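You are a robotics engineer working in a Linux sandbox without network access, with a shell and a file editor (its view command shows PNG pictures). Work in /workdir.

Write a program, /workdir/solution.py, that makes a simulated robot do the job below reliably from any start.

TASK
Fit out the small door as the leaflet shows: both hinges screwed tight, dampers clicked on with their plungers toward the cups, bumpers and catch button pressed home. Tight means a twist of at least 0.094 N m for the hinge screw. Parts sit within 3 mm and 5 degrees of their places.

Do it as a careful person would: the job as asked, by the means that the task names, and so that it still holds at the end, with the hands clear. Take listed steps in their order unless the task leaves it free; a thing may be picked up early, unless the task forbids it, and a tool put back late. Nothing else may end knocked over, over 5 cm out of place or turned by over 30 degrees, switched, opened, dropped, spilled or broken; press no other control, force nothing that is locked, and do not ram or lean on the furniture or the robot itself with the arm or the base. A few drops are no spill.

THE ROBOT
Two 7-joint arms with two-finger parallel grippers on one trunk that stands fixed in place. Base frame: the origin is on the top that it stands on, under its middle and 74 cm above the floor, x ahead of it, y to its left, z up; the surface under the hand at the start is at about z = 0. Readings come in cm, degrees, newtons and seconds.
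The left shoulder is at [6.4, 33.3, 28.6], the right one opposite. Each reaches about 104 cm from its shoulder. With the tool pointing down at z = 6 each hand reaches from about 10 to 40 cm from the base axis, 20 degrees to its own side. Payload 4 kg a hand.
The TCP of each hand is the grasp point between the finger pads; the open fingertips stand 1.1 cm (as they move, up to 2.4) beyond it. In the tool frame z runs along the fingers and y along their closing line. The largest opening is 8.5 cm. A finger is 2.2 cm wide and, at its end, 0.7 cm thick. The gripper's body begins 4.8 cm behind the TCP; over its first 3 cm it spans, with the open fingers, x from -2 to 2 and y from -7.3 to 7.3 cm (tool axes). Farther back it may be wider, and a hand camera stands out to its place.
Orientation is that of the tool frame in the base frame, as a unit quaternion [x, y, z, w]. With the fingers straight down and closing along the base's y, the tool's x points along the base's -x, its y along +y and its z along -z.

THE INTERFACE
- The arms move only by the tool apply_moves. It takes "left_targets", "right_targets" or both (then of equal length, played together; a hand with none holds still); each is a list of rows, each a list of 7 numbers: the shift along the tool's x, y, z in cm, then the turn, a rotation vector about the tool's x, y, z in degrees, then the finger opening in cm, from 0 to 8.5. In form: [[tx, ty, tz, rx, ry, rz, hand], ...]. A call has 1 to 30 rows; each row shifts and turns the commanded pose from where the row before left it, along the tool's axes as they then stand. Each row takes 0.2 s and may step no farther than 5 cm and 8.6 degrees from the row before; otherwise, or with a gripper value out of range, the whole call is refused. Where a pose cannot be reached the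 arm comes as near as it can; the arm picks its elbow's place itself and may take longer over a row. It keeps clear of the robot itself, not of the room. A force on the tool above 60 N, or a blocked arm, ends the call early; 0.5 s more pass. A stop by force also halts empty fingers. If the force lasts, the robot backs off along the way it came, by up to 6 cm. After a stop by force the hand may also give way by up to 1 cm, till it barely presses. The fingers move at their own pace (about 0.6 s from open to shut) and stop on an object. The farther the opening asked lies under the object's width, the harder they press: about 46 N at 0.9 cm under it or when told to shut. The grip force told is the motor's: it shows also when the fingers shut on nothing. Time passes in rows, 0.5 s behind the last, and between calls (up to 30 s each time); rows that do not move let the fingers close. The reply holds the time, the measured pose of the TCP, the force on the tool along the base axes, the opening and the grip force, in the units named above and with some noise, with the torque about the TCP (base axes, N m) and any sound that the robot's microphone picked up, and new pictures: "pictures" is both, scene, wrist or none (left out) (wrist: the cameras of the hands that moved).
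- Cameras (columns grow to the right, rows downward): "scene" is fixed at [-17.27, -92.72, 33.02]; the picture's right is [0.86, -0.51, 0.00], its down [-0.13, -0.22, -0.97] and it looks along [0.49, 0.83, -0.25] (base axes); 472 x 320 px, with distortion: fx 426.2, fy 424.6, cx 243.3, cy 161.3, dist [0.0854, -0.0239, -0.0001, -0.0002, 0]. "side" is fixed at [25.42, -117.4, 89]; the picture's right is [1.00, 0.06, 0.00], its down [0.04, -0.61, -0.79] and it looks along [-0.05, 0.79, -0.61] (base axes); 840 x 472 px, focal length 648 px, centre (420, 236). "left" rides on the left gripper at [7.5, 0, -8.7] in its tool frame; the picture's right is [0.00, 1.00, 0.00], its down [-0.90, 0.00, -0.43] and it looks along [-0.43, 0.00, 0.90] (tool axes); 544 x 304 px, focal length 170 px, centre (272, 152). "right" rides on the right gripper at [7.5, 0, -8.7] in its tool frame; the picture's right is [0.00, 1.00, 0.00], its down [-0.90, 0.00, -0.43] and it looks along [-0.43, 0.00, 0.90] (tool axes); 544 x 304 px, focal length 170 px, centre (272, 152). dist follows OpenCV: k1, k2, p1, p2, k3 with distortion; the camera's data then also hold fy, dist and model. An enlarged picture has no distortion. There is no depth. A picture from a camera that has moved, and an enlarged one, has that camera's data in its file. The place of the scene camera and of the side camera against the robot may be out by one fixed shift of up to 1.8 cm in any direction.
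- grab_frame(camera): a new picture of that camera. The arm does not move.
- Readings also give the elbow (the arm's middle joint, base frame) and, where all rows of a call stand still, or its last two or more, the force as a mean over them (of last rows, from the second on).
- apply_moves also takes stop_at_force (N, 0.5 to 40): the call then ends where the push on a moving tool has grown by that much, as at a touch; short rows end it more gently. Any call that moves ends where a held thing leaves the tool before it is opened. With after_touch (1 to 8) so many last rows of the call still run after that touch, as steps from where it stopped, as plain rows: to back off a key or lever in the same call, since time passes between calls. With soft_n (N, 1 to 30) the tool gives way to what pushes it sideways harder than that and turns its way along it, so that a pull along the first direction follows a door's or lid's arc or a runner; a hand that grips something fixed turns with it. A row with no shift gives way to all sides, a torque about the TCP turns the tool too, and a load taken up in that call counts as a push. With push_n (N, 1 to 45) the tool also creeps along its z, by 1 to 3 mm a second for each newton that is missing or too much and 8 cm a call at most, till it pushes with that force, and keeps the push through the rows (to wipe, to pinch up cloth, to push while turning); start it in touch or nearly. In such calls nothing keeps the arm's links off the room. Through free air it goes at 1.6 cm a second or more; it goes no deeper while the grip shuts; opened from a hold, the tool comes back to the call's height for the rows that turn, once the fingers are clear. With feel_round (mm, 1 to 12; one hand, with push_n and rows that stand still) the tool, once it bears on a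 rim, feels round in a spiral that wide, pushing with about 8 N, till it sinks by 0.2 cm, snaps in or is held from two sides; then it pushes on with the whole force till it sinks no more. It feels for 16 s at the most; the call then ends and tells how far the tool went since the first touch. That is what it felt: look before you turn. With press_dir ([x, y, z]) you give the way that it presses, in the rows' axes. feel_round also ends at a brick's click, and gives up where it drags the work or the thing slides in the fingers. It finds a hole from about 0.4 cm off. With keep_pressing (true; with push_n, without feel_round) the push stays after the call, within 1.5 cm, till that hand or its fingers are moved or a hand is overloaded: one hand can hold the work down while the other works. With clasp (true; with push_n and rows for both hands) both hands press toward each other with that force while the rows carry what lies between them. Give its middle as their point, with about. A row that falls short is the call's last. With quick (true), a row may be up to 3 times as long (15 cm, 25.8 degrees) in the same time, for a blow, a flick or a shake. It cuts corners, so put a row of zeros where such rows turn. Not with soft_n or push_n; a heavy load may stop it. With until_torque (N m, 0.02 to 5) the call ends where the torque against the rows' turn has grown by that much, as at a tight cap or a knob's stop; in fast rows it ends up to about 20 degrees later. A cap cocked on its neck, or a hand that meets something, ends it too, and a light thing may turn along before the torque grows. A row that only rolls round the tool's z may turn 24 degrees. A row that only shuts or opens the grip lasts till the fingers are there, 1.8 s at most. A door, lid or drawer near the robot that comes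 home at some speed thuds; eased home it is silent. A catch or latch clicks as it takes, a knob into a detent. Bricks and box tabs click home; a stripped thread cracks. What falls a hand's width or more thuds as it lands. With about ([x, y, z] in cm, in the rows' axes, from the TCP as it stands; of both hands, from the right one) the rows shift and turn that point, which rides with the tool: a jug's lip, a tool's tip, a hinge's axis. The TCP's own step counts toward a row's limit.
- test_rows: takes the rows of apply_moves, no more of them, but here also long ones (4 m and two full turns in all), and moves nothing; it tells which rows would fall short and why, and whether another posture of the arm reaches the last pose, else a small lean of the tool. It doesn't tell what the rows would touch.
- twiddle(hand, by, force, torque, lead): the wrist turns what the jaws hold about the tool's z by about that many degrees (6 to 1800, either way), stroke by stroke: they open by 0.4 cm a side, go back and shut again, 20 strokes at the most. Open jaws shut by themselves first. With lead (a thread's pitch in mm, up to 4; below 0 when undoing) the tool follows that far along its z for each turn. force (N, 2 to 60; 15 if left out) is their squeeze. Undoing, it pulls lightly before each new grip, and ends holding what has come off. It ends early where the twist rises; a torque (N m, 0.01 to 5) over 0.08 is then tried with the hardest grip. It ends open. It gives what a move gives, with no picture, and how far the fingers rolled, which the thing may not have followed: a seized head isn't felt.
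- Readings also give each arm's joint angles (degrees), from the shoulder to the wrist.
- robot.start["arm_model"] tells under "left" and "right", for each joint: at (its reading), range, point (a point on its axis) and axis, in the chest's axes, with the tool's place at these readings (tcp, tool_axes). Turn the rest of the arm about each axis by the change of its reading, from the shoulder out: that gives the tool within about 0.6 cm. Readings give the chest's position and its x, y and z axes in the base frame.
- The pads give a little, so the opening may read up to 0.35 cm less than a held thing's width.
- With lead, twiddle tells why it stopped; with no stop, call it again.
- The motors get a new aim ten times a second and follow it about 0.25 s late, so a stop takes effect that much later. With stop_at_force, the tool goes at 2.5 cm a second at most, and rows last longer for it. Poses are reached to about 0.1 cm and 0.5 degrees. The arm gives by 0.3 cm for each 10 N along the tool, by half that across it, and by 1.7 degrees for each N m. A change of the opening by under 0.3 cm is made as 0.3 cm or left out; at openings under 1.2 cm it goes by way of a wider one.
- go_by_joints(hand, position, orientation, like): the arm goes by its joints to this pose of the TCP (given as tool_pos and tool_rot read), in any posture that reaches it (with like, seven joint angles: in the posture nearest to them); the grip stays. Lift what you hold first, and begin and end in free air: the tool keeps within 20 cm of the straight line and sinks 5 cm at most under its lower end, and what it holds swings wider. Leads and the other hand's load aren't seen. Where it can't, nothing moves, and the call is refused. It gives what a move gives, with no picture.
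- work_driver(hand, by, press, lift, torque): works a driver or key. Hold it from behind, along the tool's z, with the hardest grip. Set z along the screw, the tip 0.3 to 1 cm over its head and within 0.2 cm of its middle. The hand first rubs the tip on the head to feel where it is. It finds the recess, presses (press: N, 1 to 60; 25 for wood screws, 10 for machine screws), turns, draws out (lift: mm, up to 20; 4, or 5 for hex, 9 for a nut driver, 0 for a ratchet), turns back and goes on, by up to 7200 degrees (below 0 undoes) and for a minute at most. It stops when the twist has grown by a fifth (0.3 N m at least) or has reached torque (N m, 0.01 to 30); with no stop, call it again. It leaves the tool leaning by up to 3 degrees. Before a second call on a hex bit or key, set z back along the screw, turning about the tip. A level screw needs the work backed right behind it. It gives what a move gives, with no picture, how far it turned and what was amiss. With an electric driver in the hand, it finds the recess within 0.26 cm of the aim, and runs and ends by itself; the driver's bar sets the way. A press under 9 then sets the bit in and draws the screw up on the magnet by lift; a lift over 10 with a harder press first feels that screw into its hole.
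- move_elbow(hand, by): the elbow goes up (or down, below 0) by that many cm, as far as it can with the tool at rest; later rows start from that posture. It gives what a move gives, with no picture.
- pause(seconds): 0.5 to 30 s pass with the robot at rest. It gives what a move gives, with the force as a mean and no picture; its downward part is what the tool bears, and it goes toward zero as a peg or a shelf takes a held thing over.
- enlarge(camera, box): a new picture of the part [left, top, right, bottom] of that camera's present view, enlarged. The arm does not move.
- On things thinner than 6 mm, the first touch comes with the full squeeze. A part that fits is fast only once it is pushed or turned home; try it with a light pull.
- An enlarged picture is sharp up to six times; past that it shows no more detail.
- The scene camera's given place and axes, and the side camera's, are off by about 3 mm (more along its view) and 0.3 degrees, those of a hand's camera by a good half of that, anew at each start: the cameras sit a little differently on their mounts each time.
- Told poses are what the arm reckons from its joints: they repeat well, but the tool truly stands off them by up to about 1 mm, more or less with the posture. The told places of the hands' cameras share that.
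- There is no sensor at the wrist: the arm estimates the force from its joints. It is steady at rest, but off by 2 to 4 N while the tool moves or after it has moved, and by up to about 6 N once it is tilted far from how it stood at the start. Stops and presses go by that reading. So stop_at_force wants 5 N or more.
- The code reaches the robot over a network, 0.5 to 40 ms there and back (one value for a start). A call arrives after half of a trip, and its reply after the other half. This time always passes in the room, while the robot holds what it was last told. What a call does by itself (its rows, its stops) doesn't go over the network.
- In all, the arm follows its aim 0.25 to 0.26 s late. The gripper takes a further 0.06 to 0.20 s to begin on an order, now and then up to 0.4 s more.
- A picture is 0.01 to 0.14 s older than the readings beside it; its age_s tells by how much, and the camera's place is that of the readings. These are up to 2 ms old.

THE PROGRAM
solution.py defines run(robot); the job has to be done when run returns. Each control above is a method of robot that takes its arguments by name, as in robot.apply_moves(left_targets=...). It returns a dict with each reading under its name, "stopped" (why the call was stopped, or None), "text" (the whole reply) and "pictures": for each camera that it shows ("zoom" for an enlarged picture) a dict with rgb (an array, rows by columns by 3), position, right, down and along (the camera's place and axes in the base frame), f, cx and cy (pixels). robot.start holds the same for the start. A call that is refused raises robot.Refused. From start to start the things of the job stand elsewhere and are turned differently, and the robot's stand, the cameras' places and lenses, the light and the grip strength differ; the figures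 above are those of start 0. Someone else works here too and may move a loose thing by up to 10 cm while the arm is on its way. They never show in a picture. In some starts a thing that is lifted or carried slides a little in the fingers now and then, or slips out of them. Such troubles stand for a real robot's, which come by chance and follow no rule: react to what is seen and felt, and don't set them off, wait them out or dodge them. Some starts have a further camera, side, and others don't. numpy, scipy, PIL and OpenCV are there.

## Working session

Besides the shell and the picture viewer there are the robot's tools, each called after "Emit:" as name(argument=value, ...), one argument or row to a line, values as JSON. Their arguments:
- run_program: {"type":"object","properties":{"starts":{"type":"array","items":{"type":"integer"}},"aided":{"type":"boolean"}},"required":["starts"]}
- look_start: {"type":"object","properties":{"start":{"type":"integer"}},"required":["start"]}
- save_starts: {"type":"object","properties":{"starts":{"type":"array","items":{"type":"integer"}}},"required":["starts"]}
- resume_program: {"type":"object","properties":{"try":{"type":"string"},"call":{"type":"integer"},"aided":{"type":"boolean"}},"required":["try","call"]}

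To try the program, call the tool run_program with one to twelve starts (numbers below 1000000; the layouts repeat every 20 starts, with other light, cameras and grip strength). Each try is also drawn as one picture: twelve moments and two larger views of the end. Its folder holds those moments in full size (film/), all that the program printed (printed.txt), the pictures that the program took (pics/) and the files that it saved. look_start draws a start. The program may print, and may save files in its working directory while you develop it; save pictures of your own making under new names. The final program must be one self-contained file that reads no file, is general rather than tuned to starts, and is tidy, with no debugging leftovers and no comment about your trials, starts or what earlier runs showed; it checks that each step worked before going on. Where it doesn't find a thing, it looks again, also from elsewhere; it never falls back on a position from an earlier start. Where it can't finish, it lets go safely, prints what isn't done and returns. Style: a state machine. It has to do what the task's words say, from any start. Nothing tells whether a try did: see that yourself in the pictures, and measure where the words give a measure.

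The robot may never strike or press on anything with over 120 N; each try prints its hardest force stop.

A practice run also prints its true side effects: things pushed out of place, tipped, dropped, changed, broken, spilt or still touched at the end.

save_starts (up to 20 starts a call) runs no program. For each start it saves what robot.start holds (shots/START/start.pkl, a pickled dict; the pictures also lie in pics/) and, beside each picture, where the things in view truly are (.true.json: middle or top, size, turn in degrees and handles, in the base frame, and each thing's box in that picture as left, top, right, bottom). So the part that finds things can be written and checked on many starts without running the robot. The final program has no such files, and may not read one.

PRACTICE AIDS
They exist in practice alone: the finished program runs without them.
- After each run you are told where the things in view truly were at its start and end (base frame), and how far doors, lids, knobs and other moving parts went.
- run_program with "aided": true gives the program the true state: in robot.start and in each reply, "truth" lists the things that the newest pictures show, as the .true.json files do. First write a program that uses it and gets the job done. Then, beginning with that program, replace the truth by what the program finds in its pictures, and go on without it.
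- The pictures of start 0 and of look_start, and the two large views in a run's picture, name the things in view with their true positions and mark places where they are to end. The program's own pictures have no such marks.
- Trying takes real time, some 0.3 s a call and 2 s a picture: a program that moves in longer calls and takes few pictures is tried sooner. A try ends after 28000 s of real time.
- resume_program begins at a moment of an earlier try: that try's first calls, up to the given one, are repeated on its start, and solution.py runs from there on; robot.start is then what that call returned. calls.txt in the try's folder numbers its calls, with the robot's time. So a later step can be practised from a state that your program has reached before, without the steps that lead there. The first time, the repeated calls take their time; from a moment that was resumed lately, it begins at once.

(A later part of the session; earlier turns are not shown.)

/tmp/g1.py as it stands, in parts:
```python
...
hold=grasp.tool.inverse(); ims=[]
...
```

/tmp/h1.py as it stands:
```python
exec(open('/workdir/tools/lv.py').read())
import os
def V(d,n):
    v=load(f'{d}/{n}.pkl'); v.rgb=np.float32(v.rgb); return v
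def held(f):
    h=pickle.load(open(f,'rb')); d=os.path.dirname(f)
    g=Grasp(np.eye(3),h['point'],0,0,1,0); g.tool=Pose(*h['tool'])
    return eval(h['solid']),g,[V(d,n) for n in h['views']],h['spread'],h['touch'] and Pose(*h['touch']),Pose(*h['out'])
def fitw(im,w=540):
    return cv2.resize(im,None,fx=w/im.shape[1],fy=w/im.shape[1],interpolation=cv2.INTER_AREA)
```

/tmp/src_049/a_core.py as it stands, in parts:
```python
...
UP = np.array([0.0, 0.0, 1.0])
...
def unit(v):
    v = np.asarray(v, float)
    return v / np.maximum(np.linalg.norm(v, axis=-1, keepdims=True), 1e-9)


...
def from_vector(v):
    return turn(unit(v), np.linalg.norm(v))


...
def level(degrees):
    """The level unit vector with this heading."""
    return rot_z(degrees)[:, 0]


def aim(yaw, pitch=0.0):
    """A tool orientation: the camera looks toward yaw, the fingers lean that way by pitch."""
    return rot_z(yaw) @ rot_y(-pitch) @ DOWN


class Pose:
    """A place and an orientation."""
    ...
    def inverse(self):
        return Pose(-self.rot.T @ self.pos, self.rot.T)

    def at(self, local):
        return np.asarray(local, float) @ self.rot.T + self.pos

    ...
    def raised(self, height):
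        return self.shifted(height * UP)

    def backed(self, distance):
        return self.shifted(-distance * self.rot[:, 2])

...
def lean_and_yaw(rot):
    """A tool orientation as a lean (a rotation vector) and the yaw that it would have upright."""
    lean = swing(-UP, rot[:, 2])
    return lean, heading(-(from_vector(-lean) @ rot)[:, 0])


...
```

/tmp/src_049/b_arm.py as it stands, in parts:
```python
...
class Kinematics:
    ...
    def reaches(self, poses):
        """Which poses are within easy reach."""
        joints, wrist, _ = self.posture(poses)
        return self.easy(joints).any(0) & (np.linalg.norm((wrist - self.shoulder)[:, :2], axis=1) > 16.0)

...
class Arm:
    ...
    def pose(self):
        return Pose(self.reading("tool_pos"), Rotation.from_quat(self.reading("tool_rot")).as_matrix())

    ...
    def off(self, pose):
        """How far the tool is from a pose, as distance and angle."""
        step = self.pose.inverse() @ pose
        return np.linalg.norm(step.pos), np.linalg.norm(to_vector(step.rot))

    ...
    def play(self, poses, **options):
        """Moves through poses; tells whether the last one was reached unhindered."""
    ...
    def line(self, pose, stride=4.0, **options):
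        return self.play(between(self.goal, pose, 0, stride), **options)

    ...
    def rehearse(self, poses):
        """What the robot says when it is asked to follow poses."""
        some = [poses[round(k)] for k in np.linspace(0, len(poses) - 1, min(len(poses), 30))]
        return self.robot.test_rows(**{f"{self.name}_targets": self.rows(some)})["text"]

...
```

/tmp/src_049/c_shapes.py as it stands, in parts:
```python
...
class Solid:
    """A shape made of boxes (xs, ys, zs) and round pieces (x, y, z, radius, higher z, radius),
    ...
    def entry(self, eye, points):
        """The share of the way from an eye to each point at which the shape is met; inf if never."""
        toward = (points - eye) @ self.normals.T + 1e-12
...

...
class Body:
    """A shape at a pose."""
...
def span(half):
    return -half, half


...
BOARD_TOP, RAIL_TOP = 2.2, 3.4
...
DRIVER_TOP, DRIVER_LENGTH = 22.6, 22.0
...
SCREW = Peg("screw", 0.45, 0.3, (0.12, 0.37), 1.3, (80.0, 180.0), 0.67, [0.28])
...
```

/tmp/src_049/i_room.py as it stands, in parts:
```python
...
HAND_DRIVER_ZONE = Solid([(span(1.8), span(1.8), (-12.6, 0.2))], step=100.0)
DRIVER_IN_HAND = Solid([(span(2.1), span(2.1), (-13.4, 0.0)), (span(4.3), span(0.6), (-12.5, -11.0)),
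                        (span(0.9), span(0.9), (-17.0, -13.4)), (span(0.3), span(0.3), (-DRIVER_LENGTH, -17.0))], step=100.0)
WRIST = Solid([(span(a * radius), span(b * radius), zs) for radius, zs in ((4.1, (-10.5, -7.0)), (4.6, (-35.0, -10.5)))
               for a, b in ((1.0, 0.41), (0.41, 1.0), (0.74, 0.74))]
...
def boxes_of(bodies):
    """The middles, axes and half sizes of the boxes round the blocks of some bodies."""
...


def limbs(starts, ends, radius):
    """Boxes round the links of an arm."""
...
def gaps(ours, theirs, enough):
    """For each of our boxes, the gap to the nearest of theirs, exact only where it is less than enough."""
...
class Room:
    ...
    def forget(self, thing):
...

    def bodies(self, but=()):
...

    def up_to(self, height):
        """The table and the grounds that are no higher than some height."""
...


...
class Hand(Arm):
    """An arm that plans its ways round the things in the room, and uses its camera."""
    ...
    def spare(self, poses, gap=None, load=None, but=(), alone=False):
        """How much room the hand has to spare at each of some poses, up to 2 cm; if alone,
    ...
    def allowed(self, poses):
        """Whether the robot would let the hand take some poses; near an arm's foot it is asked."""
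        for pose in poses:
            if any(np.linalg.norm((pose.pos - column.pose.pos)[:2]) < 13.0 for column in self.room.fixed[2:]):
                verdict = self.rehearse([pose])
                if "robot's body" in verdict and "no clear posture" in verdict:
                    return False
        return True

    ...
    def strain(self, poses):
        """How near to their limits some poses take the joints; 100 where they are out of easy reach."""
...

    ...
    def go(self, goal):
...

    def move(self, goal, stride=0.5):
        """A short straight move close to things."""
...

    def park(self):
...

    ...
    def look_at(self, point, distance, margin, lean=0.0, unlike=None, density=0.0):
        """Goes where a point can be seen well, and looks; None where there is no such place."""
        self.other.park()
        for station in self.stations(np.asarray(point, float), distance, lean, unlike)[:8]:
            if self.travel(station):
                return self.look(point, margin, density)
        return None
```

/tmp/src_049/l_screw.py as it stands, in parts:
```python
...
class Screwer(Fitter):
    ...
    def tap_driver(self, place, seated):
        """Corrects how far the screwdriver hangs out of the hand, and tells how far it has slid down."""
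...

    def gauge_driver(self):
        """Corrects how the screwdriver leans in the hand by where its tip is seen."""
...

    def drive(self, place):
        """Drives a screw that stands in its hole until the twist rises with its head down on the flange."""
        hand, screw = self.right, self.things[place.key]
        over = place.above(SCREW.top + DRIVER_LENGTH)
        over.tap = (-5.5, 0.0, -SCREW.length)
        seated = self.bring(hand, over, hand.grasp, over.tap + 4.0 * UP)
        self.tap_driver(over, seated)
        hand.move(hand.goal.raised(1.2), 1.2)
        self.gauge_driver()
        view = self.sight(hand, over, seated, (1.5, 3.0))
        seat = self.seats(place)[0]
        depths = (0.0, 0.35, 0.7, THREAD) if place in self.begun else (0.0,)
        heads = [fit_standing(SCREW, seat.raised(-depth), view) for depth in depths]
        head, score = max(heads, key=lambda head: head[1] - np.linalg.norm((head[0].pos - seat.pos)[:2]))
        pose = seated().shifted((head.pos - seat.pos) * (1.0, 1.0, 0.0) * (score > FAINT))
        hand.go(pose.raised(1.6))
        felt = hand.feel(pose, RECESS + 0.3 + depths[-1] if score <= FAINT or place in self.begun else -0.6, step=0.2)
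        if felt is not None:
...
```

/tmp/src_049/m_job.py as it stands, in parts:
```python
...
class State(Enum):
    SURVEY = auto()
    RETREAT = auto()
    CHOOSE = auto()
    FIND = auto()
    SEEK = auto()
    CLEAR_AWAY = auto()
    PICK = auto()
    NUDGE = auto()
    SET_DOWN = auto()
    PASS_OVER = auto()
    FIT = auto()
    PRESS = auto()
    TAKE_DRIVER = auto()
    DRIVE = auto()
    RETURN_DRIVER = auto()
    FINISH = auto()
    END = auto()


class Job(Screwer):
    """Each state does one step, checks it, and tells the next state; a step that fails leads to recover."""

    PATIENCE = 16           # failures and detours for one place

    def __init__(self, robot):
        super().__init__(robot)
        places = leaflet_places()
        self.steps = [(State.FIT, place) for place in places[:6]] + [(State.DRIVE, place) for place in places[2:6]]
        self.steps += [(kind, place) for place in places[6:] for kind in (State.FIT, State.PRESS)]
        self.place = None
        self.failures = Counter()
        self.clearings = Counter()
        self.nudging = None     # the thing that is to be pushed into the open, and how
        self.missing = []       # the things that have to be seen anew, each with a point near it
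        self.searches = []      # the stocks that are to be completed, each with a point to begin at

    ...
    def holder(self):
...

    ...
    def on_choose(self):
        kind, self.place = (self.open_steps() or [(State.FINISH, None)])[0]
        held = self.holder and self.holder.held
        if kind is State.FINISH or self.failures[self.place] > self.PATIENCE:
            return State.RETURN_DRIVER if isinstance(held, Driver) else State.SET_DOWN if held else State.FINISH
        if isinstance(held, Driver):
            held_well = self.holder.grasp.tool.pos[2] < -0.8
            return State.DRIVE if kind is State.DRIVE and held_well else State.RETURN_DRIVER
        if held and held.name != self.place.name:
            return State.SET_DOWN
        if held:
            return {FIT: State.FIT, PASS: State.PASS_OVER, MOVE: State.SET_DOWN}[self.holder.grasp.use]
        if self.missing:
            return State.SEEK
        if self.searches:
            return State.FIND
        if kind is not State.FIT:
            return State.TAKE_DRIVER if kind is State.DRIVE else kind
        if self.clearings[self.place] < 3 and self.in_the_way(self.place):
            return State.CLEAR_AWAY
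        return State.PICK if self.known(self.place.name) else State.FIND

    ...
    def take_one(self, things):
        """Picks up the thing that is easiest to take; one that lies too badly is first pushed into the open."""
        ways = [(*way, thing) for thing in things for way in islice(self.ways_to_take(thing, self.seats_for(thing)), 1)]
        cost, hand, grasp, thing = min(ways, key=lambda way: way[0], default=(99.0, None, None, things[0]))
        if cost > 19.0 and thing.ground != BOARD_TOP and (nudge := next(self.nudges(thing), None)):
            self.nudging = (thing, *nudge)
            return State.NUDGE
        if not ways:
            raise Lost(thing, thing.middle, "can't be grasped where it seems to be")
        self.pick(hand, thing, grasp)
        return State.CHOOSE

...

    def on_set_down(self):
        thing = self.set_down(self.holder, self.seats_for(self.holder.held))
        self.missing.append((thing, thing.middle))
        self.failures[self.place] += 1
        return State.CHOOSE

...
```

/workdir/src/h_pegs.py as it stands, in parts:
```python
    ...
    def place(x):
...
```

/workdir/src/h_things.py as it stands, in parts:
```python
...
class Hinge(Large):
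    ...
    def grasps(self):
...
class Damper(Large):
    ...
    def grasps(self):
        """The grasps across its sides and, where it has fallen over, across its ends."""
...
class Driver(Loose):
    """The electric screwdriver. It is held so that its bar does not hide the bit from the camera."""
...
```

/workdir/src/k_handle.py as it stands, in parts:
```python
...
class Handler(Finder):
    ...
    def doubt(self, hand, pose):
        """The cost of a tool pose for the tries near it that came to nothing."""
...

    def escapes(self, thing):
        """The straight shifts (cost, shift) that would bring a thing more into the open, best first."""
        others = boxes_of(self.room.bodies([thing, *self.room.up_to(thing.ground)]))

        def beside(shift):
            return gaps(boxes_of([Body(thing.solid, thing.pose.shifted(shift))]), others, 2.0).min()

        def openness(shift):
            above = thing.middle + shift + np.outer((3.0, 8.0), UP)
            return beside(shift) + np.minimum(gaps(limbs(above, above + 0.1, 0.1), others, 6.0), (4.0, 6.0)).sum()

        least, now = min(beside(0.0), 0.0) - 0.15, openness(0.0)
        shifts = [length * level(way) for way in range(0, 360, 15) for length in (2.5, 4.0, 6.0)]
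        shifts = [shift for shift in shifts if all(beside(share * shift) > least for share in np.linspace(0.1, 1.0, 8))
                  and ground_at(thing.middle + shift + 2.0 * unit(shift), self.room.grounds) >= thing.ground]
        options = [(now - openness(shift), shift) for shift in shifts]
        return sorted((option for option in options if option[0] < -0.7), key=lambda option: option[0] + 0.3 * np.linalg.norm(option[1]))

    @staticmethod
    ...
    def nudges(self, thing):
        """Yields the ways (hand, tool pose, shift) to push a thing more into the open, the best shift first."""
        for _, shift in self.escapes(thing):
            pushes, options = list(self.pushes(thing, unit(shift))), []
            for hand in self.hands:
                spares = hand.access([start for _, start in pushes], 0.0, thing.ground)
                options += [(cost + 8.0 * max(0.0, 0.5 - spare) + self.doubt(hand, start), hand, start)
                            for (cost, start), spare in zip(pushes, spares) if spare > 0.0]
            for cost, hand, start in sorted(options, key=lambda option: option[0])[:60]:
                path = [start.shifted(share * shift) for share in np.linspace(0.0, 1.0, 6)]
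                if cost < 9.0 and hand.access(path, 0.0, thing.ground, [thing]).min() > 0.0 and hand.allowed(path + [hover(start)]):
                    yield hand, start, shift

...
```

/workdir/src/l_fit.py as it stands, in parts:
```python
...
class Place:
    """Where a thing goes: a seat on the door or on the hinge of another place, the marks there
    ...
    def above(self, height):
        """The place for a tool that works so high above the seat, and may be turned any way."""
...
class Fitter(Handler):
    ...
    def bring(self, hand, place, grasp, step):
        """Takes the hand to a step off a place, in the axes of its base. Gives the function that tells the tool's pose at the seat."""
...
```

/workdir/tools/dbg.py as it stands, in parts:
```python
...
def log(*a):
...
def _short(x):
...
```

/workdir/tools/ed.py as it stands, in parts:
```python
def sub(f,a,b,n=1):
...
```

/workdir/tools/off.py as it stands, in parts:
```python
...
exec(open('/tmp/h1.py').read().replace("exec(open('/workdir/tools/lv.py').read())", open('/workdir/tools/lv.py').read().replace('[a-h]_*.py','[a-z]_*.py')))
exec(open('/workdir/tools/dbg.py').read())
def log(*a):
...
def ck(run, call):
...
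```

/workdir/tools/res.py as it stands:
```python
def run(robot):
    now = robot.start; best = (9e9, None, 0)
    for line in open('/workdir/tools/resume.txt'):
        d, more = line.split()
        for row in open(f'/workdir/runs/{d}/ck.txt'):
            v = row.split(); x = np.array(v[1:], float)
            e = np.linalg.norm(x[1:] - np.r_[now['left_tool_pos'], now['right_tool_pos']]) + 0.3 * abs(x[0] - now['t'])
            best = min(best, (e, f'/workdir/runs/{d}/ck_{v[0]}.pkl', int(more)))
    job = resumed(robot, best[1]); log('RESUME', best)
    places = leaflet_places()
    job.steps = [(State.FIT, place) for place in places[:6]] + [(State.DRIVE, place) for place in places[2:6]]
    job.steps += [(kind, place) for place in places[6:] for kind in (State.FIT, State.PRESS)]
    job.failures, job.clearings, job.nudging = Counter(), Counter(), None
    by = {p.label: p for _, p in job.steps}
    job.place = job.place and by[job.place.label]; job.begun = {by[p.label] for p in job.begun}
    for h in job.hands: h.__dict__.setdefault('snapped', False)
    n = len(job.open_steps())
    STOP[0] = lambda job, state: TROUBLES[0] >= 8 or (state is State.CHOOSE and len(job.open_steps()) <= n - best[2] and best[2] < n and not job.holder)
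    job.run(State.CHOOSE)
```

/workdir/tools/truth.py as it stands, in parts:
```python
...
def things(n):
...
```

```bash
cd /workdir; cat tools/ed.py; python3 - <<'EOF'
exec(open('/workdir/tools/ed.py').read())
sub('i_room.py','''DRIVER_IN_HAND = Solid([(span(2.1), span(2.1), (-13.4, 0.0)), (span(4.3), span(0.6), (-12.5, -11.0)),
                        (span(0.9), span(0.9), (-17.0, -13.4)), (span(0.3), span(0.3), (-DRIVER_LENGTH, -17.0))], step=100.0)
''','''DRIVER_BLOCKS = [(span(2.1), span(2.1), (-13.4, 0.0)), (span(4.3), span(0.6), (-12.5, -11.0)),
                 (span(0.9), span(0.9), (-17.0, -13.4)), (span(0.3), span(0.3), (-DRIVER_LENGTH, -17.0))]
DRIVER_IN_HAND, DRIVER_BODY = Solid(DRIVER_BLOCKS, step=100.0), Solid(DRIVER_BLOCKS[:3], step=100.0)
''')
sub('i_room.py','''                verdict = self.rehearse([pose])
                if "robot's body" in verdict and "no clear posture" in verdict:
''','''                self.other.park()
                verdict = self.rehearse([pose])
                if "no clear posture" in verdict and ("robot's body" in verdict or "other arm" in verdict):
''')
sub('k_handle.py','''    def escapes(self, thing):
        """The straight shifts (cost, shift) that would bring a thing more into the open, best first."""''','''    def escapes(self, thing, lengths):
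        """The straight shifts of some lengths that would bring a thing more into the open, best first."""''')
sub('k_handle.py','''for way in range(0, 360, 15) for length in (2.5, 4.0, 6.0)]''','''for way in range(0, 360, 15) for length in lengths]''')
sub('k_handle.py','''        options = [(now - openness(shift), shift) for shift in shifts]
        return sorted((option for option in options if option[0] < -0.7), key=lambda option: option[0] + 0.3 * np.linalg.norm(option[1]))
''','''        shifts = [shift for shift in shifts if openness(shift) > now + 0.7]
        return sorted(shifts, key=lambda shift: 0.3 * np.linalg.norm(shift) - openness(shift))
''')
sub('k_handle.py','''        for _, shift in self.escapes(thing):''','''        for shift in self.escapes(thing, (2.5, 4.0, 6.0)):''')
sub('l_screw.py','''    def drive(self, place):
        """Drives a screw that stands in its hole until the twist rises with its head down on the flange."""
        hand, screw = self.right, self.things[place.key]
        over = place.above(SCREW.top + DRIVER_LENGTH)
        over.tap = (-5.5, 0.0, -SCREW.length)
        seated = self.bring(hand, over, hand.grasp, over.tap + 4.0 * UP)
        self.tap_driver(over, seated)
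        hand.move(hand.goal.raised(1.2), 1.2)
        self.gauge_driver()
''','''    def check_driver(self, place):
        """Finds how the screwdriver sits in the hand, beside a place. Gives the function that tells the tool's pose there."""
        hand = self.right
        seated = self.bring(hand, place, hand.grasp, place.tap + 4.0 * UP)
        self.tap_driver(place, seated)
        hand.move(hand.goal.raised(1.2), 1.2)
        self.gauge_driver()
        return seated

    def drive(self, place):
        """Drives a screw that stands in its hole until the twist rises with its head down on the flange."""
        hand, screw = self.right, self.things[place.key]
        over = place.above(SCREW.top + DRIVER_LENGTH)
        over.tap = (-5.5, 0.0, -SCREW.length)
        seated = self.check_driver(over)
''')
open('/workdir/src/l_sweep.py','w').write('''

# ----------------------------------------------------------------------------- raking a part out of a corner

DOOR_MIDDLE = Place("screwdriver", 1, None, Pose((0.0, 2.0, 0.0)), np.zeros(3), np.zeros(3)).above(DRIVER_LENGTH)
LANES = np.linspace(-1.05, 1.05, 15)


def with_tip_at(tips, rot, hold):
    """The tool poses of one orientation that put the tip of the screwdriver, as it is held, at some points."""
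    return [Pose(tip - rot @ hold.at((0.0, 0.0, -DRIVER_LENGTH)), rot) for tip in tips]


class Raker(Screwer):
    """Rakes a small part that the fingers can't get at into the open, with the screwdriver's bit."""

    def comb(self, part, shift, axis):
        """The points for the tip that sweep a part along a shift in short strokes side by side, so that it can't
        slip past. There are none where the bit, along an axis, finds no room behind the part."""
        points, way = part.pose.at(part.solid.points), unit(shift)
        start = np.r_[points.mean(0)[:2], part.ground + 0.3] + (((points - points.mean(0)) @ way).min() - 0.7) * way
        others, tips = boxes_of(self.room.bodies([part, *self.room.up_to(part.ground)])), []
        for done in np.arange(0.0, np.linalg.norm(shift), 0.5):
            backs = start + done * way + np.outer(LANES, np.cross(UP, way))
            fronts = backs + np.outer(0.7 + 0.4 * np.abs(LANES), way)
            free = np.all([gaps(limbs(ends, ends + 5.0 * axis, 0.25), others, 1.0) > 0.15 for ends in (backs, fronts)], axis=0)
            if not free[np.abs(LANES) < 0.5].any():
                return []
            for k in dict.fromkeys(np.argmin(np.abs(LANES - lane) + 9.0 * ~free) for lane in (-1.05, 1.05, 0.3, -0.3)):
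                tips += [backs[k], fronts[k], fronts[k], backs[k]]
        return tips

    def rakes(self, part):
        """Yields the ways (points for the tip, tool orientation) to rake a part into the open, the best shift first."""
        hand, load = self.right, Body(DRIVER_BODY, next(Driver(Pose(np.zeros(3))).grasps()).tool.inverse())
        leans = [np.zeros(3)] + [angle * level(toward) for angle in (10.0, 20.0, 30.0) for toward in range(0, 360, 45)]
        for shift in self.escapes(part, (4.0, 6.5, 9.0, 12.0)):
            options = []
            for lean in leans:
                tips = self.comb(part, shift, from_vector(lean) @ UP)
                for yaw in range(0, 360, 30) if tips else ():
                    path = with_tip_at(tips[::12] + tips[-1:], from_vector(lean) @ aim(yaw), load.pose)
                    path += [path[0].backed(6.0), path[-1].backed(6.0)]
                    if hand.kin.reaches(path).all() and (spare := hand.spare(path, 4.2, load, [part], True).min()) > 0.2:
                        cost = 0.03 * (np.linalg.norm(lean) + 2.0 * abs(lean @ path[0].rot[:, 1])) + hand.strain(path).max()
                        options.append((cost - spare + self.doubt(hand, path[0]), path, tips))
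            for _, path, tips in sorted(options, key=lambda option: option[0])[:5]:
                if hand.allowed(path):
                    yield tips, path[0].rot

    def rake(self, tips, rot):
        hand = self.right
        self.check_driver(DOOR_MIDDLE)
        path = with_tip_at(tips, rot, hand.load.pose)
        self.in_vain = [entry for entry in self.in_vain if entry[1].pos[2] > 12.0] + [(hand, path[0])]
        hand.go(path[0].backed(6.0))
        if hand.line(path[0], 0.5, stop_at_force=9.0):
            hand.play(path, stop_at_force=9.0)
        hand.move(hand.goal.backed(6.0), 1.0)
        self.check_driver(DOOR_MIDDLE)
''')
sub('m_job.py','class Job(Screwer)','class Job(Raker)')
sub('m_job.py','''    NUDGE = auto()
''','''    NUDGE = auto()
    RAKE = auto()
''')
sub('m_job.py','''        self.missing = []       #''','''        self.raking = None      # the part that is to be raked into the open, and how
        self.missing = []       #''')
sub('m_job.py','''        if isinstance(held, Driver):
            held_well = self.holder.grasp.tool.pos[2] < -0.8
            return State.DRIVE if kind is State.DRIVE and held_well else State.RETURN_DRIVER
''','''        kind = State.RAKE if self.raking else kind
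        if isinstance(held, Driver):
            held_well = self.holder.grasp.tool.pos[2] < -0.8
            return kind if kind in (State.DRIVE, State.RAKE) and held_well else State.RETURN_DRIVER
''')
sub('m_job.py','''            return State.TAKE_DRIVER if kind is State.DRIVE else kind
''','''            return kind if kind is State.PRESS else State.TAKE_DRIVER
''')
sub('m_job.py','''        if cost > 19.0 and thing.ground != BOARD_TOP and (nudge := next(self.nudges(thing), None)):
            self.nudging = (thing, *nudge)
            return State.NUDGE
        if not ways:
''','''        nudge = cost > 19.0 and thing.ground != BOARD_TOP and next(self.nudges(thing), None)
        tries = sum(np.linalg.norm(tried.pos - thing.middle) < 4.0 for _, tried in self.in_vain)
        lies_free = isinstance(thing, Part) and thing.solid is thing.whole
        if lies_free and (tries > 3 or not (ways or nudge)) and (rake := next(self.rakes(thing), None)):
            self.raking = (thing, *rake)
            return State.CHOOSE
        if nudge:
            self.nudging = (thing, *nudge)
            return State.NUDGE
        if not ways:
''')
sub('m_job.py','''    def on_set_down(self):''','''    def on_rake(self):
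        (part, tips, rot), self.raking = self.raking, None
        self.room.forget(part)
        self.missing.append((part, tips[-1]))
        self.failures[self.place] += 1
        self.rake(tips, rot)
        return State.CHOOSE

    def on_set_down(self):''')
EOF
python3 tools/undef.py; cat /tmp/a6.py; W=170 tools/lq 049_start2004 740 900 | head -60
```

```text
def sub(f,a,b,n=1):
    f='/workdir/src/'+f; s=open(f).read(); assert s.count(a)>=1,(f,a); assert n!=1 or s.count(a)==1,('ambiguous',f,a); open(f,'w').write(s.replace(a,b))
def cut(f,a,b,new):
    f='/workdir/src/'+f; s=open(f).read(); i=s.index(a); j=s.index(b,i+1) if b else len(s); open(f,'w').write(s[:i]+new+s[j:])
undefined: []
unused: []
long lines: 7 lines 2892
exec(open('/workdir/tools/off.py').read())
job=ck('049_start2016',700)
print([_short(l) for l in job.room.loose if l.name in SMALL_STOCK])
for a,b,p in ((181,185,(18.02,-23.41,0)),(215,222,(18.42,-23.26,0))):
    print(_short(identify_small([W('049_start2016',a),W('049_start2016',b)],np.array(p),job.room,['screw'])))
for run,call in (('049_start2011',1439),('049_start2019',2263)):
    job=ck(run,call); th=job.missing[0][0]; job.room.loose.append(th); print(_short(th))
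    Hand.allowed=lambda s,p: True
    job.place=job.steps[-1][1]
    t=time.time()
    for c,h,g in islice(job.ways_to_take(th,job.seats_for(th)),4):
        p=th.pose@g.tool; print(round(c,1),h.name,_short(g),lean_and_yaw(p.rot),h.access([p],g.opening,0.0,[th]))
    print(time.time()-t)
742 = refit (screw80@[ 14.17 -34.75 0.48]y107.6t80.0 v0742 .) -> 0.80
f-0.05 753 grip right 0.76 [1.4 0.5 3. ]
754 stopped apply_moves stopped in row 3 (right hand): the held thing left the tool; the commanded pose is now the measured one
754 TROUBLE the screw slipped out of the fingers
754 STATE SEEK screw 4
none14.7,-35.77 775 = identify_small ([ 11.79 -31.89 0. ] . (screw)) -> screw80@[ 11.8 -31.88 0.48]y16.5t80.0
775 STATE PICK screw 4
776 SHORT [26.06 55.97 33.03] -> [ 12.73 -29.97 2.73] [-5.18 19.32 0. ] -165.00000000000003 [-45.3 -0.3 3.4 102.4 0.2 78. 3.7] 1 left hand would fall short: row 1 
783 STATE NUDGE screw 4
783 > nudge (screw80@[ 11.8 -31.88 0.48]y16.5t80.0 left [ 13.04 -29.89 2.73]y15.0t150.0 [ 1.55 -5.8 0. ])
786 grip left 0.0 [0.8 1.2 2. ]
fNone 800 STATE SEEK screw 4
none14.07,-37.46 824 = identify_small ([ 12.41 -32.85 0. ] . (screw)) -> screw80@[ 11.94 -33.01 0.48]y23.1t80.0
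824 STATE PICK screw 4
825 SHORT [26.03 55.86 32.97] -> [ 13.32 -34.63 2.73] [ 0. 20. -0.] 180.0 [-35.6 -0.9 13.4 103.2 0. 77.5 4.2] 1 left hand would fall short: row 1 (row 1: the arm 
826 SHORT [26.03 55.86 32.97] -> [ 13.14 -34.63 2.73] [ 0. 30. -0.] 180.0 [-35.6 -0.9 13.4 103.2 0. 77.5 4.2] 1 left hand would fall short: row 1 (row 1: the arm 
832 STATE NUDGE screw 4
832 > nudge (screw80@[ 11.94 -33.01 0.48]y23.1t80.0 left [ 13.14 -34.63 2.73]y-0.0t150.0 [0. 6. 0.])
835 grip left 0.0 [ 1.6 -0.6 2.4]
838 TROUBLE the left hand met something
838 STATE PICK screw 4
839 SHORT [ 13.92 -34.51 5.13] -> [ 13.32 -31.1 2.73] [ 0. 20. -0.] 179.99999999999997 [ 65.3 78.2 -29.9 26. 0.1 86.4 -74.5] 1 left hand would fall short: row 1 (
839 TROUBLE the screw can't be grasped where it seems to be
839 STATE SEEK screw 4
849 = identify_small ([ 12.63 -32.71 0. ] . (screw)) -> screw80@[ 11.99 -33.14 0.48]y26.2t80.0
849 STATE PICK screw 4
850 SHORT [25.98 56.03 32.95] -> [ 12.99 -32.94 2.69] [ 0. 20. -0.] 180.0 [-24.4 -0.7 25.1 103.1 0.1 78. 4.5] 1 left hand would fall short: row 1 (row 1: the arm 
851 SHORT [25.98 56.03 32.95] -> [ 13.67 -32.94 5.87] [ 0. 20. -0.] 180.0 [-24.4 -0.7 25.1 103.1 0.1 78. 4.5] 1 left hand would fall short: row 1 (row 1: the arm 
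852 SHORT [25.98 56.03 32.95] -> [ 13.36 -31.17 2.73] [ 0. 20. -0.] 179.99999999999997 [-24.4 -0.7 25.1 103.1 0.1 78. 4.5] 1 left hand would fall short: row 1 (ro
853 SHORT [25.98 56.03 32.95] -> [ 13.36 -31.97 2.73] [ 0. 20. -0.] 179.99999999999997 [-24.4 -0.7 25.1 103.1 0.1 78. 4.5] 1 left hand would fall short: row 1 (ro
854 SHORT [25.98 56.03 32.95] -> [ 13.36 -32.77 2.73] [ 0. 20. -0.] 179.99999999999997 [-24.4 -0.7 25.1 103.1 0.1 78. 4.5] 1 left hand would fall short: row 1 (ro
855 SHORT [25.98 56.03 32.95] -> [ 13.36 -33.57 2.73] [ 0. 20. -0.] 179.99999999999997 [-24.4 -0.7 25.1 103.1 0.1 78. 4.5] 1 left hand would fall short: row 1 (ro
856 SHORT [25.98 56.03 32.95] -> [ 13.36 -34.37 2.73] [ 0. 20. -0.] 179.99999999999997 [-24.4 -0.7 25.1 103.1 0.1 78. 4.5] 1 left hand would fall short: row 1 (ro
857 SHORT [25.98 56.03 32.95] -> [ 13.36 -35.17 2.73] [ 0. 20. -0.] 179.99999999999997 [-24.4 -0.7 25.1 103.1 0.1 78. 4.5] 1 left hand would fall short: row 1 (ro
858 SHORT [25.98 56.03 32.95] -> [ 14.05 -31.17 5.91] [ 0. 20. -0.] 179.99999999999997 [-24.4 -0.7 25.1 103.1 0.1 78. 4.5] 1 left hand would fall short: row 1 (ro
858 STATE NUDGE screw 4
858 > nudge (screw80@[ 11.99 -33.14 0.48]y26.2t80.0 left [ 13.36 -31.17 2.73]y-0.0t160.0 [-0. -4. 0.])
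861 grip left 0.0 [1.5 0.6 2. ]
864 TROUBLE the left hand met something
864 STATE PICK screw 4
865 SHORT [ 13.87 -31.12 4.55] -> [ 12.99 -32.94 2.69] [ 0. 20. -0.] 180.0 [ 63. 68.6 -32.9 48.8 11.8 71.2 -81.9] 1 left hand would fall short: row 1 (row 1: the 
867 > pick (left screw80@[ 11.99 -33.14 0.48]y26.2t80.0 Mw0.8c5.1) lean [ 0. 30. -0.] yaw 180 spare [-0.11]
873 = refit (screw80@[ 11.99 -33.14 0.48]y26.2t80.0 v0873 .) -> 0.69
874 TROUBLE the left hand met something
874 STATE PICK screw 4
874 TROUBLE the screw can't be grasped where it seems to be
874 STATE SEEK screw 4
875 SHORT [ 13.94 -33.17 5.71] -> [26. 56. 33.] [ 0. -0. 0.] -135.0 [ 66.1 73.5 -18. 33.5 -11.4 83.4 -70.7] 29 left hand would fall short: row 2 (row 2: the arm w
885 = identify_small ([ 12.59 -32.58 0. ] . (screw)) -> screw80@[ 12. -33.13 0.48]y24.9t80.0
885 STATE PICK screw 4
886 SHORT [26.07 56.06 32.86] -> [ 12.95 -33.14 2.69] [ 0. 30. -0.] 180.0 [ -2. -1.5 46.6 103.9 1.1 77.3 3.5] 1 left hand would fall short: row 1 (row 1: the arm 
887 SHORT [26.07 56.06 32.86] -> [ 13.95 -33.14 5.72] [ 0. 30. -0.] 180.0 [ -2. -1.5 46.6 103.9 1.1 77.3 3.5] 1 left hand would fall short: row 1 (row 1: the arm 
887 > pick (left screw80@[ 12. -33.13 0.48]y24.9t80.0 Mw0.8c5.0) lean [ 0. 30. -0.] yaw 180 spare [-0.1]
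894 = refit (screw80@[ 12. -33.13 0.48]y24.9t80.0 v0894 .) -> 0.69
895 TROUBLE the left hand met something
895 STATE PICK screw 4
895 TROUBLE the screw can't be grasped where it seems to be
895 STATE SEEK screw 4
896 SHORT [ 13.95 -33.08 5.02] -> [26. 56. 33.] [ 0. -0. 0.] -135.0 [ 66.4 73.5 -16.3 34.4 -12.8 82.5 -69.6] 29 left hand would fall short: row 2 (row 2: the arm 
```

```bash
cd /workdir; W=150 tools/lq 044_start1005 0 3000 | grep -n "TROUBLE\|NUDGE" | head -12; cat > /tmp/r1.py <<'EOF'
exec(open('/workdir/tools/off.py').read())
Hand.allowed=lambda s,p: True
import sys
for a in sys.argv[1:]:
    run,call=a.split(':')
    job=ck(run,int(call)); job.place=job.place
    th=job.missing[0][0] if job.missing else [t for t in job.room.loose if t.name==job.place.name][0]
    if th not in job.room.loose: job.room.loose.append(th)
    print(run,_short(th),th.ground,'door',_short(job.things['door'].pose),'block',_short(job.things['block'].pose),'board',_short(job.things['screw board'].pose))
    t=time.time(); print([s[:2].round(1).tolist() for s in job.escapes(th,(4.0,6.5,9.0,12.0))][:12], round(time.time()-t,1))
    t=time.time()
    for tips,rot in islice(job.rakes(th),2):
        print(len(tips),tips[0],tips[-1],lean_and_yaw(rot), round(time.time()-t,1))
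    print('t',round(time.time()-t,1))
EOF
python3 /tmp/r1.py 049_start2004:824 049_start2004:775 049_start2011:1439
```

```text
79:f-0.15 fNone tugFalse f-0.13 f-0.04 fNone tugFalse f-0.04 f-0.05 fNone tugFalse f-0.05 f-0.23 fNone tugFalse f-0.22 f-0.21 fNone tugFalse f-0.22 f-0.21 fNone tugFalse f-0.23 f-0.19 fNone tugFalse f-0.20 f-0.22 fNone tugFalse f-0.19 f-0.22 fNone tugFalse 1058 TROUBLE the screw does not take hold
85:1079 TROUBLE the hinge has moved in its cup
101:1193 TROUBLE the hinge is not where it was
121:f-0.03 fNone tugFalse f-0.05 f-0.06 fNone tugFalse f-0.05 f-0.05 fNone tugFalse f0.17 f-0.07 f-0.08 fNone tugFalse f-0.08 f-0.08 fNone tugFalse f0.13 f0.03 f0.04 fNone tugFalse f0.03 f0.02 fNone tugFalse f0.03 f0.02 fNone tugFalse f0.03 f0.03 fNone tugFalse 1499 TROUBLE the screw does not take hold
127:1521 TROUBLE the hinge has moved in its cup
164:1802 TROUBLE the screw slipped out of the fingers
175:2265 TROUBLE the screw slipped out of the fingers
179:2314 TROUBLE the screw can't be grasped where it seems to be
183:2322 TROUBLE the screw can't be grasped where it seems to be
187:2331 TROUBLE the screw can't be grasped where it seems to be
191:2339 TROUBLE the screw can't be grasped where it seems to be
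195:2347 TROUBLE the screw can't be grasped where it seems to be
049_start2004 screw80@[ 11.94 -33.01   0.48]y23.1t80.0 0.0 door [25.94  5.59  1.9 ]y-173.8t0.0 block [ 34.77 -24.09   7.  ]y176.7t0.0 board [ 21.36 -22.63   2.2 ]y-0.2t0.0
[[4.6, -4.6], [5.6, -3.3], [3.3, -5.6], [2.3, -8.7], [4.5, -7.8], [6.4, -6.4], [7.8, -4.5], [1.7, -6.3], [-0.0, -9.0], [6.3, -1.7], [8.7, -2.3], [-0.0, -12.0]] 0.1
196 [ 11.46 -31.83   0.3 ] [ 15.28 -36.5    0.3 ] (array([-21.21,  21.21,   0.  ]), 150.0) 1.2
196 [ 11.46 -31.83   0.3 ] [ 15.28 -36.5    0.3 ] (array([21.21, 21.21, -0.  ]), -150.0) 1.2
t 1.2
049_start2004 screw80@[ 11.8  -31.88   0.48]y16.5t80.0 0.0 door [25.94  5.59  1.9 ]y-173.8t0.0 block [ 34.77 -24.09   7.  ]y176.7t0.0 board [ 21.36 -22.63   2.2 ]y-0.2t0.0
[[4.6, -4.6], [2.3, -8.7], [4.5, -7.8], [6.4, -6.4], [7.8, -4.5], [3.3, -5.6], [5.6, -3.3], [1.7, -6.3], [-0.0, -9.0], [-0.0, -12.0], [3.1, -11.6], [8.5, -8.5]] 0.1
196 [ 11.31 -30.72   0.3 ] [ 15.13 -35.38   0.3 ] (array([-21.21,  21.21,   0.  ]), 150.0) 1.2
196 [ 11.42 -30.61   0.3 ] [ 15.13 -35.38   0.3 ] (array([ 0., 30., -0.]), 59.99999999999999) 1.2
t 1.2
049_start2011 catch button180@[ 29.75 -23.53   0.35]y-179.9t0.0 0.0 door [29.62  0.59  1.9 ]y-82.6t0.0 block [ 34.48 -27.58   7.  ]y-177.8t0.0 board [ 21.04 -27.53   2.2 ]y-0.3t0.0
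[[-1.0, -3.9], [-1.7, 6.3], [-2.0, -3.5], [-1.0, 3.9], [-2.0, 3.5], [-1.7, -6.3], [-2.3, -8.7], [-0.0, -4.0], [-0.0, -6.5], [0.0, 6.5], [-0.0, -9.0], [-0.0, -12.0]] 0.1
116 [ 29.15 -21.72   0.3 ] [ 28.97 -25.29   0.3 ] (array([-14.14, -14.14,   0.  ]), 180.0) 1.1
116 [ 29.15 -21.72   0.3 ] [ 28.97 -25.29   0.3 ] (array([-14.14, -14.14,   0.  ]), -2.4431481682362954e-15) 1.1
t 1.1
```

```bash
cd /workdir; python3 - <<'EOF'
exec(open('/workdir/tools/ed.py').read())
sub('k_handle.py','''key=lambda shift: 0.3 * np.linalg.norm(shift) - openness(shift))''','''key=lambda shift: 1.8 * np.linalg.norm(shift) / max(lengths) - openness(shift))''')
s=open('/workdir/tools/res.py').read().replace("job.nudging = Counter(), Counter(), None","job.nudging, job.raking = Counter(), Counter(), None, None")
open('/workdir/tools/res.py','w').write(s)
s=open('/workdir/tools/dbg.py').read()
s+='''
_rk = Raker.rake
def _rake(self, tips, rot):
    log(' > rake', len(tips), tips[0], tips[-1], *lean_and_yaw(rot)); _rk(self, tips, rot)
Raker.rake = _rake
'''
open('/workdir/tools/dbg.py','w').write(s)
EOF
sed -i "s/^    print(run,_short(th)/    print(job.room.fixed[4].pose.pos)\n    print(run,_short(th)/" /tmp/r1.py; python3 /tmp/r1.py 049_start2004:824 049_start2011:1439 044_start1005:2313; grep -n "^82[0-9]" runs/049_start2004/calls.txt | cut -c1-100; grep "^08[0-4]" runs/049_start2004/ck.txt; ls runs | tail -3
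```

```text
[  6.02 -32.98   0.  ]
049_start2004 screw80@[ 11.94 -33.01   0.48]y23.1t80.0 0.0 door [25.94  5.59  1.9 ]y-173.8t0.0 block [ 34.77 -24.09   7.  ]y176.7t0.0 board [ 21.36 -22.63   2.2 ]y-0.2t0.0
[[4.6, -4.6], [5.6, -3.3], [3.3, -5.6], [2.3, -8.7], [4.5, -7.8], [6.4, -6.4], [7.8, -4.5], [-0.0, -9.0], [8.7, -2.3], [1.7, -6.3], [-0.0, -12.0], [3.1, -11.6]] 0.1
196 [ 11.46 -31.83   0.3 ] [ 15.28 -36.5    0.3 ] (array([-21.21,  21.21,   0.  ]), 150.0) 1.0
196 [ 11.46 -31.83   0.3 ] [ 15.28 -36.5    0.3 ] (array([21.21, 21.21, -0.  ]), -150.0) 1.0
t 1.0
[  6.   -33.01   0.  ]
049_start2011 catch button180@[ 29.75 -23.53   0.35]y-179.9t0.0 0.0 door [29.62  0.59  1.9 ]y-82.6t0.0 block [ 34.48 -27.58   7.  ]y-177.8t0.0 board [ 21.04 -27.53   2.2 ]y-0.3t0.0
[[-1.0, -3.9], [-1.7, 6.3], [-1.7, -6.3], [-2.0, -3.5], [-1.0, 3.9], [-2.0, 3.5], [-2.3, -8.7], [-0.0, -4.0], [-0.0, -6.5], [-0.0, -9.0], [0.0, 6.5], [-0.0, -12.0]] 0.1
116 [ 29.15 -21.72   0.3 ] [ 28.97 -25.29   0.3 ] (array([-14.14, -14.14,   0.  ]), 180.0) 0.9
116 [ 29.15 -21.72   0.3 ] [ 28.97 -25.29   0.3 ] (array([-14.14, -14.14,   0.  ]), -2.4431481682362954e-15) 0.9
t 0.9
820:820 999.1 s enlarge
821:821 999.2 s test_rows
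822:822 1002.7 s apply_moves
823:823 1003.7 s pause
824:824 1003.7 s enlarge
825:825 1009.2 s test_rows
826:826 1009.3 s test_rows
827:827 1009.3 s test_rows
828:828 1009.3 s test_rows
829:829 1009.3 s test_rows
0800 974.3 15.5 -35.07 5.87 26.02 -55.97 32.98
0811 992.9 26.01 55.96 32.97 18.21 -30.45 16.04
0824 1003.7 26.01 55.95 32.97 16.51 -39.95 16.05
0838 1021.4 13.92 -34.51 5.13 26.03 -56.02 32.97
0839 1021.4 13.92 -34.51 5.13 26.03 -56.02 32.97
0849 1042.9 26.01 56.02 32.94 16.73 -25.64 16.07
0849 1042.9 26.01 56.02 32.94 16.73 -25.64 16.07
049_start2017
049_start2018
049_start2019Traceback (most recent call last):
  File "/tmp/r1.py", line 7, in <module>
    th=job.missing[0][0] if job.missing else [t for t in job.room.loose if t.name==job.place.name][0]
                                             ~~~~~~~~~~~~~~~~~~~~~~~~~~~~~~~~~~~~~~~~~~~~~~~~~~~~~^^^
IndexError: list index out of range
```

```bash
cd /workdir; python3 /tmp/r1.py 044_start1005:2314; echo "049_start2004 1" > tools/resume.txt; tools/mk tools/res.py; grep "^23[01]" runs/044_start1005/ck.txt
```

```text
[  5.99 -33.     0.  ]
044_start1005 screw180@[ 28.24 -17.98   0.27]y-180.0t0.0 0.0 door [35.58 -2.18  1.9 ]y-92.5t0.0 block [ 43.73 -28.34   7.  ]y165.8t0.0 board [ 26.27 -27.32   2.2 ]y-0.3t0.0
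[] 0.0
t 0.0
2314 2627.9 26.0 55.79 33.24 31.36 -16.39 10.78
2314 2627.9 26.0 55.79 33.24 31.36 -16.39 10.78
```

Emit:
resume_program(
  try="049_start2004",
  call=824,
)

```text
start 2004: the program ran to its end; ended at 1770 s after 597 calls; force stops 0; side effects: dr screw1 is still touched; picture: runs/050_start2004/film.png
truly, at the start (base frame, cm): small door middle [25.7, 5.6, 1.0], turned -174.0 degrees; soft-close hinge middle [30.5, 36.8, 2.4], turned -86.0 degrees; soft-close hinge middle [31.1, 28.4, 2.4], turned -86.0 degrees; clip-on damper middle [20.5, 36.1, 3.7], turned -86.0 degrees; clip-on damper middle [21.1, 27.7, 3.7], turned -86.0 degrees; hinge screw middle [12.3, -18.8, 0.3], turned 90.0 degrees; hinge screw middle [20.3, -36.5, 0.3], turned -55.0 degrees; hinge screw middle [13.9, -34.0, 0.3], turned 52.0 degrees; hinge screw middle [18.6, -33.4, 0.3], turned -67.0 degrees; push-in bumper middle [27.8, -21.0, 0.6], turned 10.0 degrees; push-in bumper middle [14.0, -15.1, 0.6], turned 2.0 degrees; catch button middle [29.6, -29.8, 0.8], turned 11.0 degrees; electric cross screwdriver middle [34.8, -19.8, 15.9], turned -93.0 degrees; door leaflet middle [56.0, 5.6, 13.3], turned -86.0 degrees; cross screwdriver middle [34.5, -28.3, 10.1], turned -93.0 degrees; way bar (green end pushed in: it drives in; red: o middle [34.4, -19.7, 10.8], slid to 0.5 (shut -0.5, open 0.5)
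truly, at the end (base frame, cm): small door middle [25.7, 5.6, 1.0], turned -175.0 degrees; soft-close hinge middle [17.0, 16.4, 2.1], turned 168.0 degrees; soft-close hinge middle [33.0, 17.9, 2.0], turned -170.0 degrees; clip-on damper middle [20.5, 36.1, 3.7], turned -86.0 degrees; clip-on damper middle [21.1, 27.7, 3.7], turned -86.0 degrees; hinge screw middle [32.8, 4.4, 34.9], turned -177.0 degrees; hinge screw middle [36.8, 16.5, 2.2], turned -26.0 degrees; hinge screw middle [32.6, 1.3, 2.2], turned 134.0 degrees; hinge screw middle [18.8, 15.2, 2.8], turned -128.0 degrees; push-in bumper middle [27.8, -21.0, 0.6], turned 10.0 degrees; push-in bumper middle [14.0, -15.1, 0.6], turned 2.0 degrees; catch button middle [29.6, -29.8, 0.8], turned 11.0 degrees; electric cross screwdriver middle [34.8, -19.5, 15.9], turned -93.0 degrees; way bar (green end pushed in: it drives in; red: o middle [34.3, -19.6, 10.8], slid to 0.5 (shut -0.5, open 0.5); door leaflet middle [56.0, 5.6, 13.3], turned -86.0 degrees; cross screwdriver middle [34.4, -28.4, 10.1], turned -93.0 degrees
truly, parts that move: way bar (green end pushed in: it drives in; red: o slides from -5 (shut) to 5 (open) mm: 5 at the start, 5 to 5 on the way, 5 at the end; electric cross screwdriver shaft turns from 0 (shut) to 360 (open) degrees: 0 at the start, -145.4 to 0 on the way, -145.4 at the end
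nudge: the left hand met something
fit: the right hand can't get to the place of screw 4
retreat: the right arm finds no way
fit: the screw does not take hold
fit: the place of screw 4 is not to be seen
fit: the right arm finds no way
fit: the screw does not take hold
fit: the right hand can't get to the place of screw 4
Not done: screw 4, screw 1, screw 2, screw 3, damper 1, damper 2, bumper 1, bumper 2, catch button 1
```

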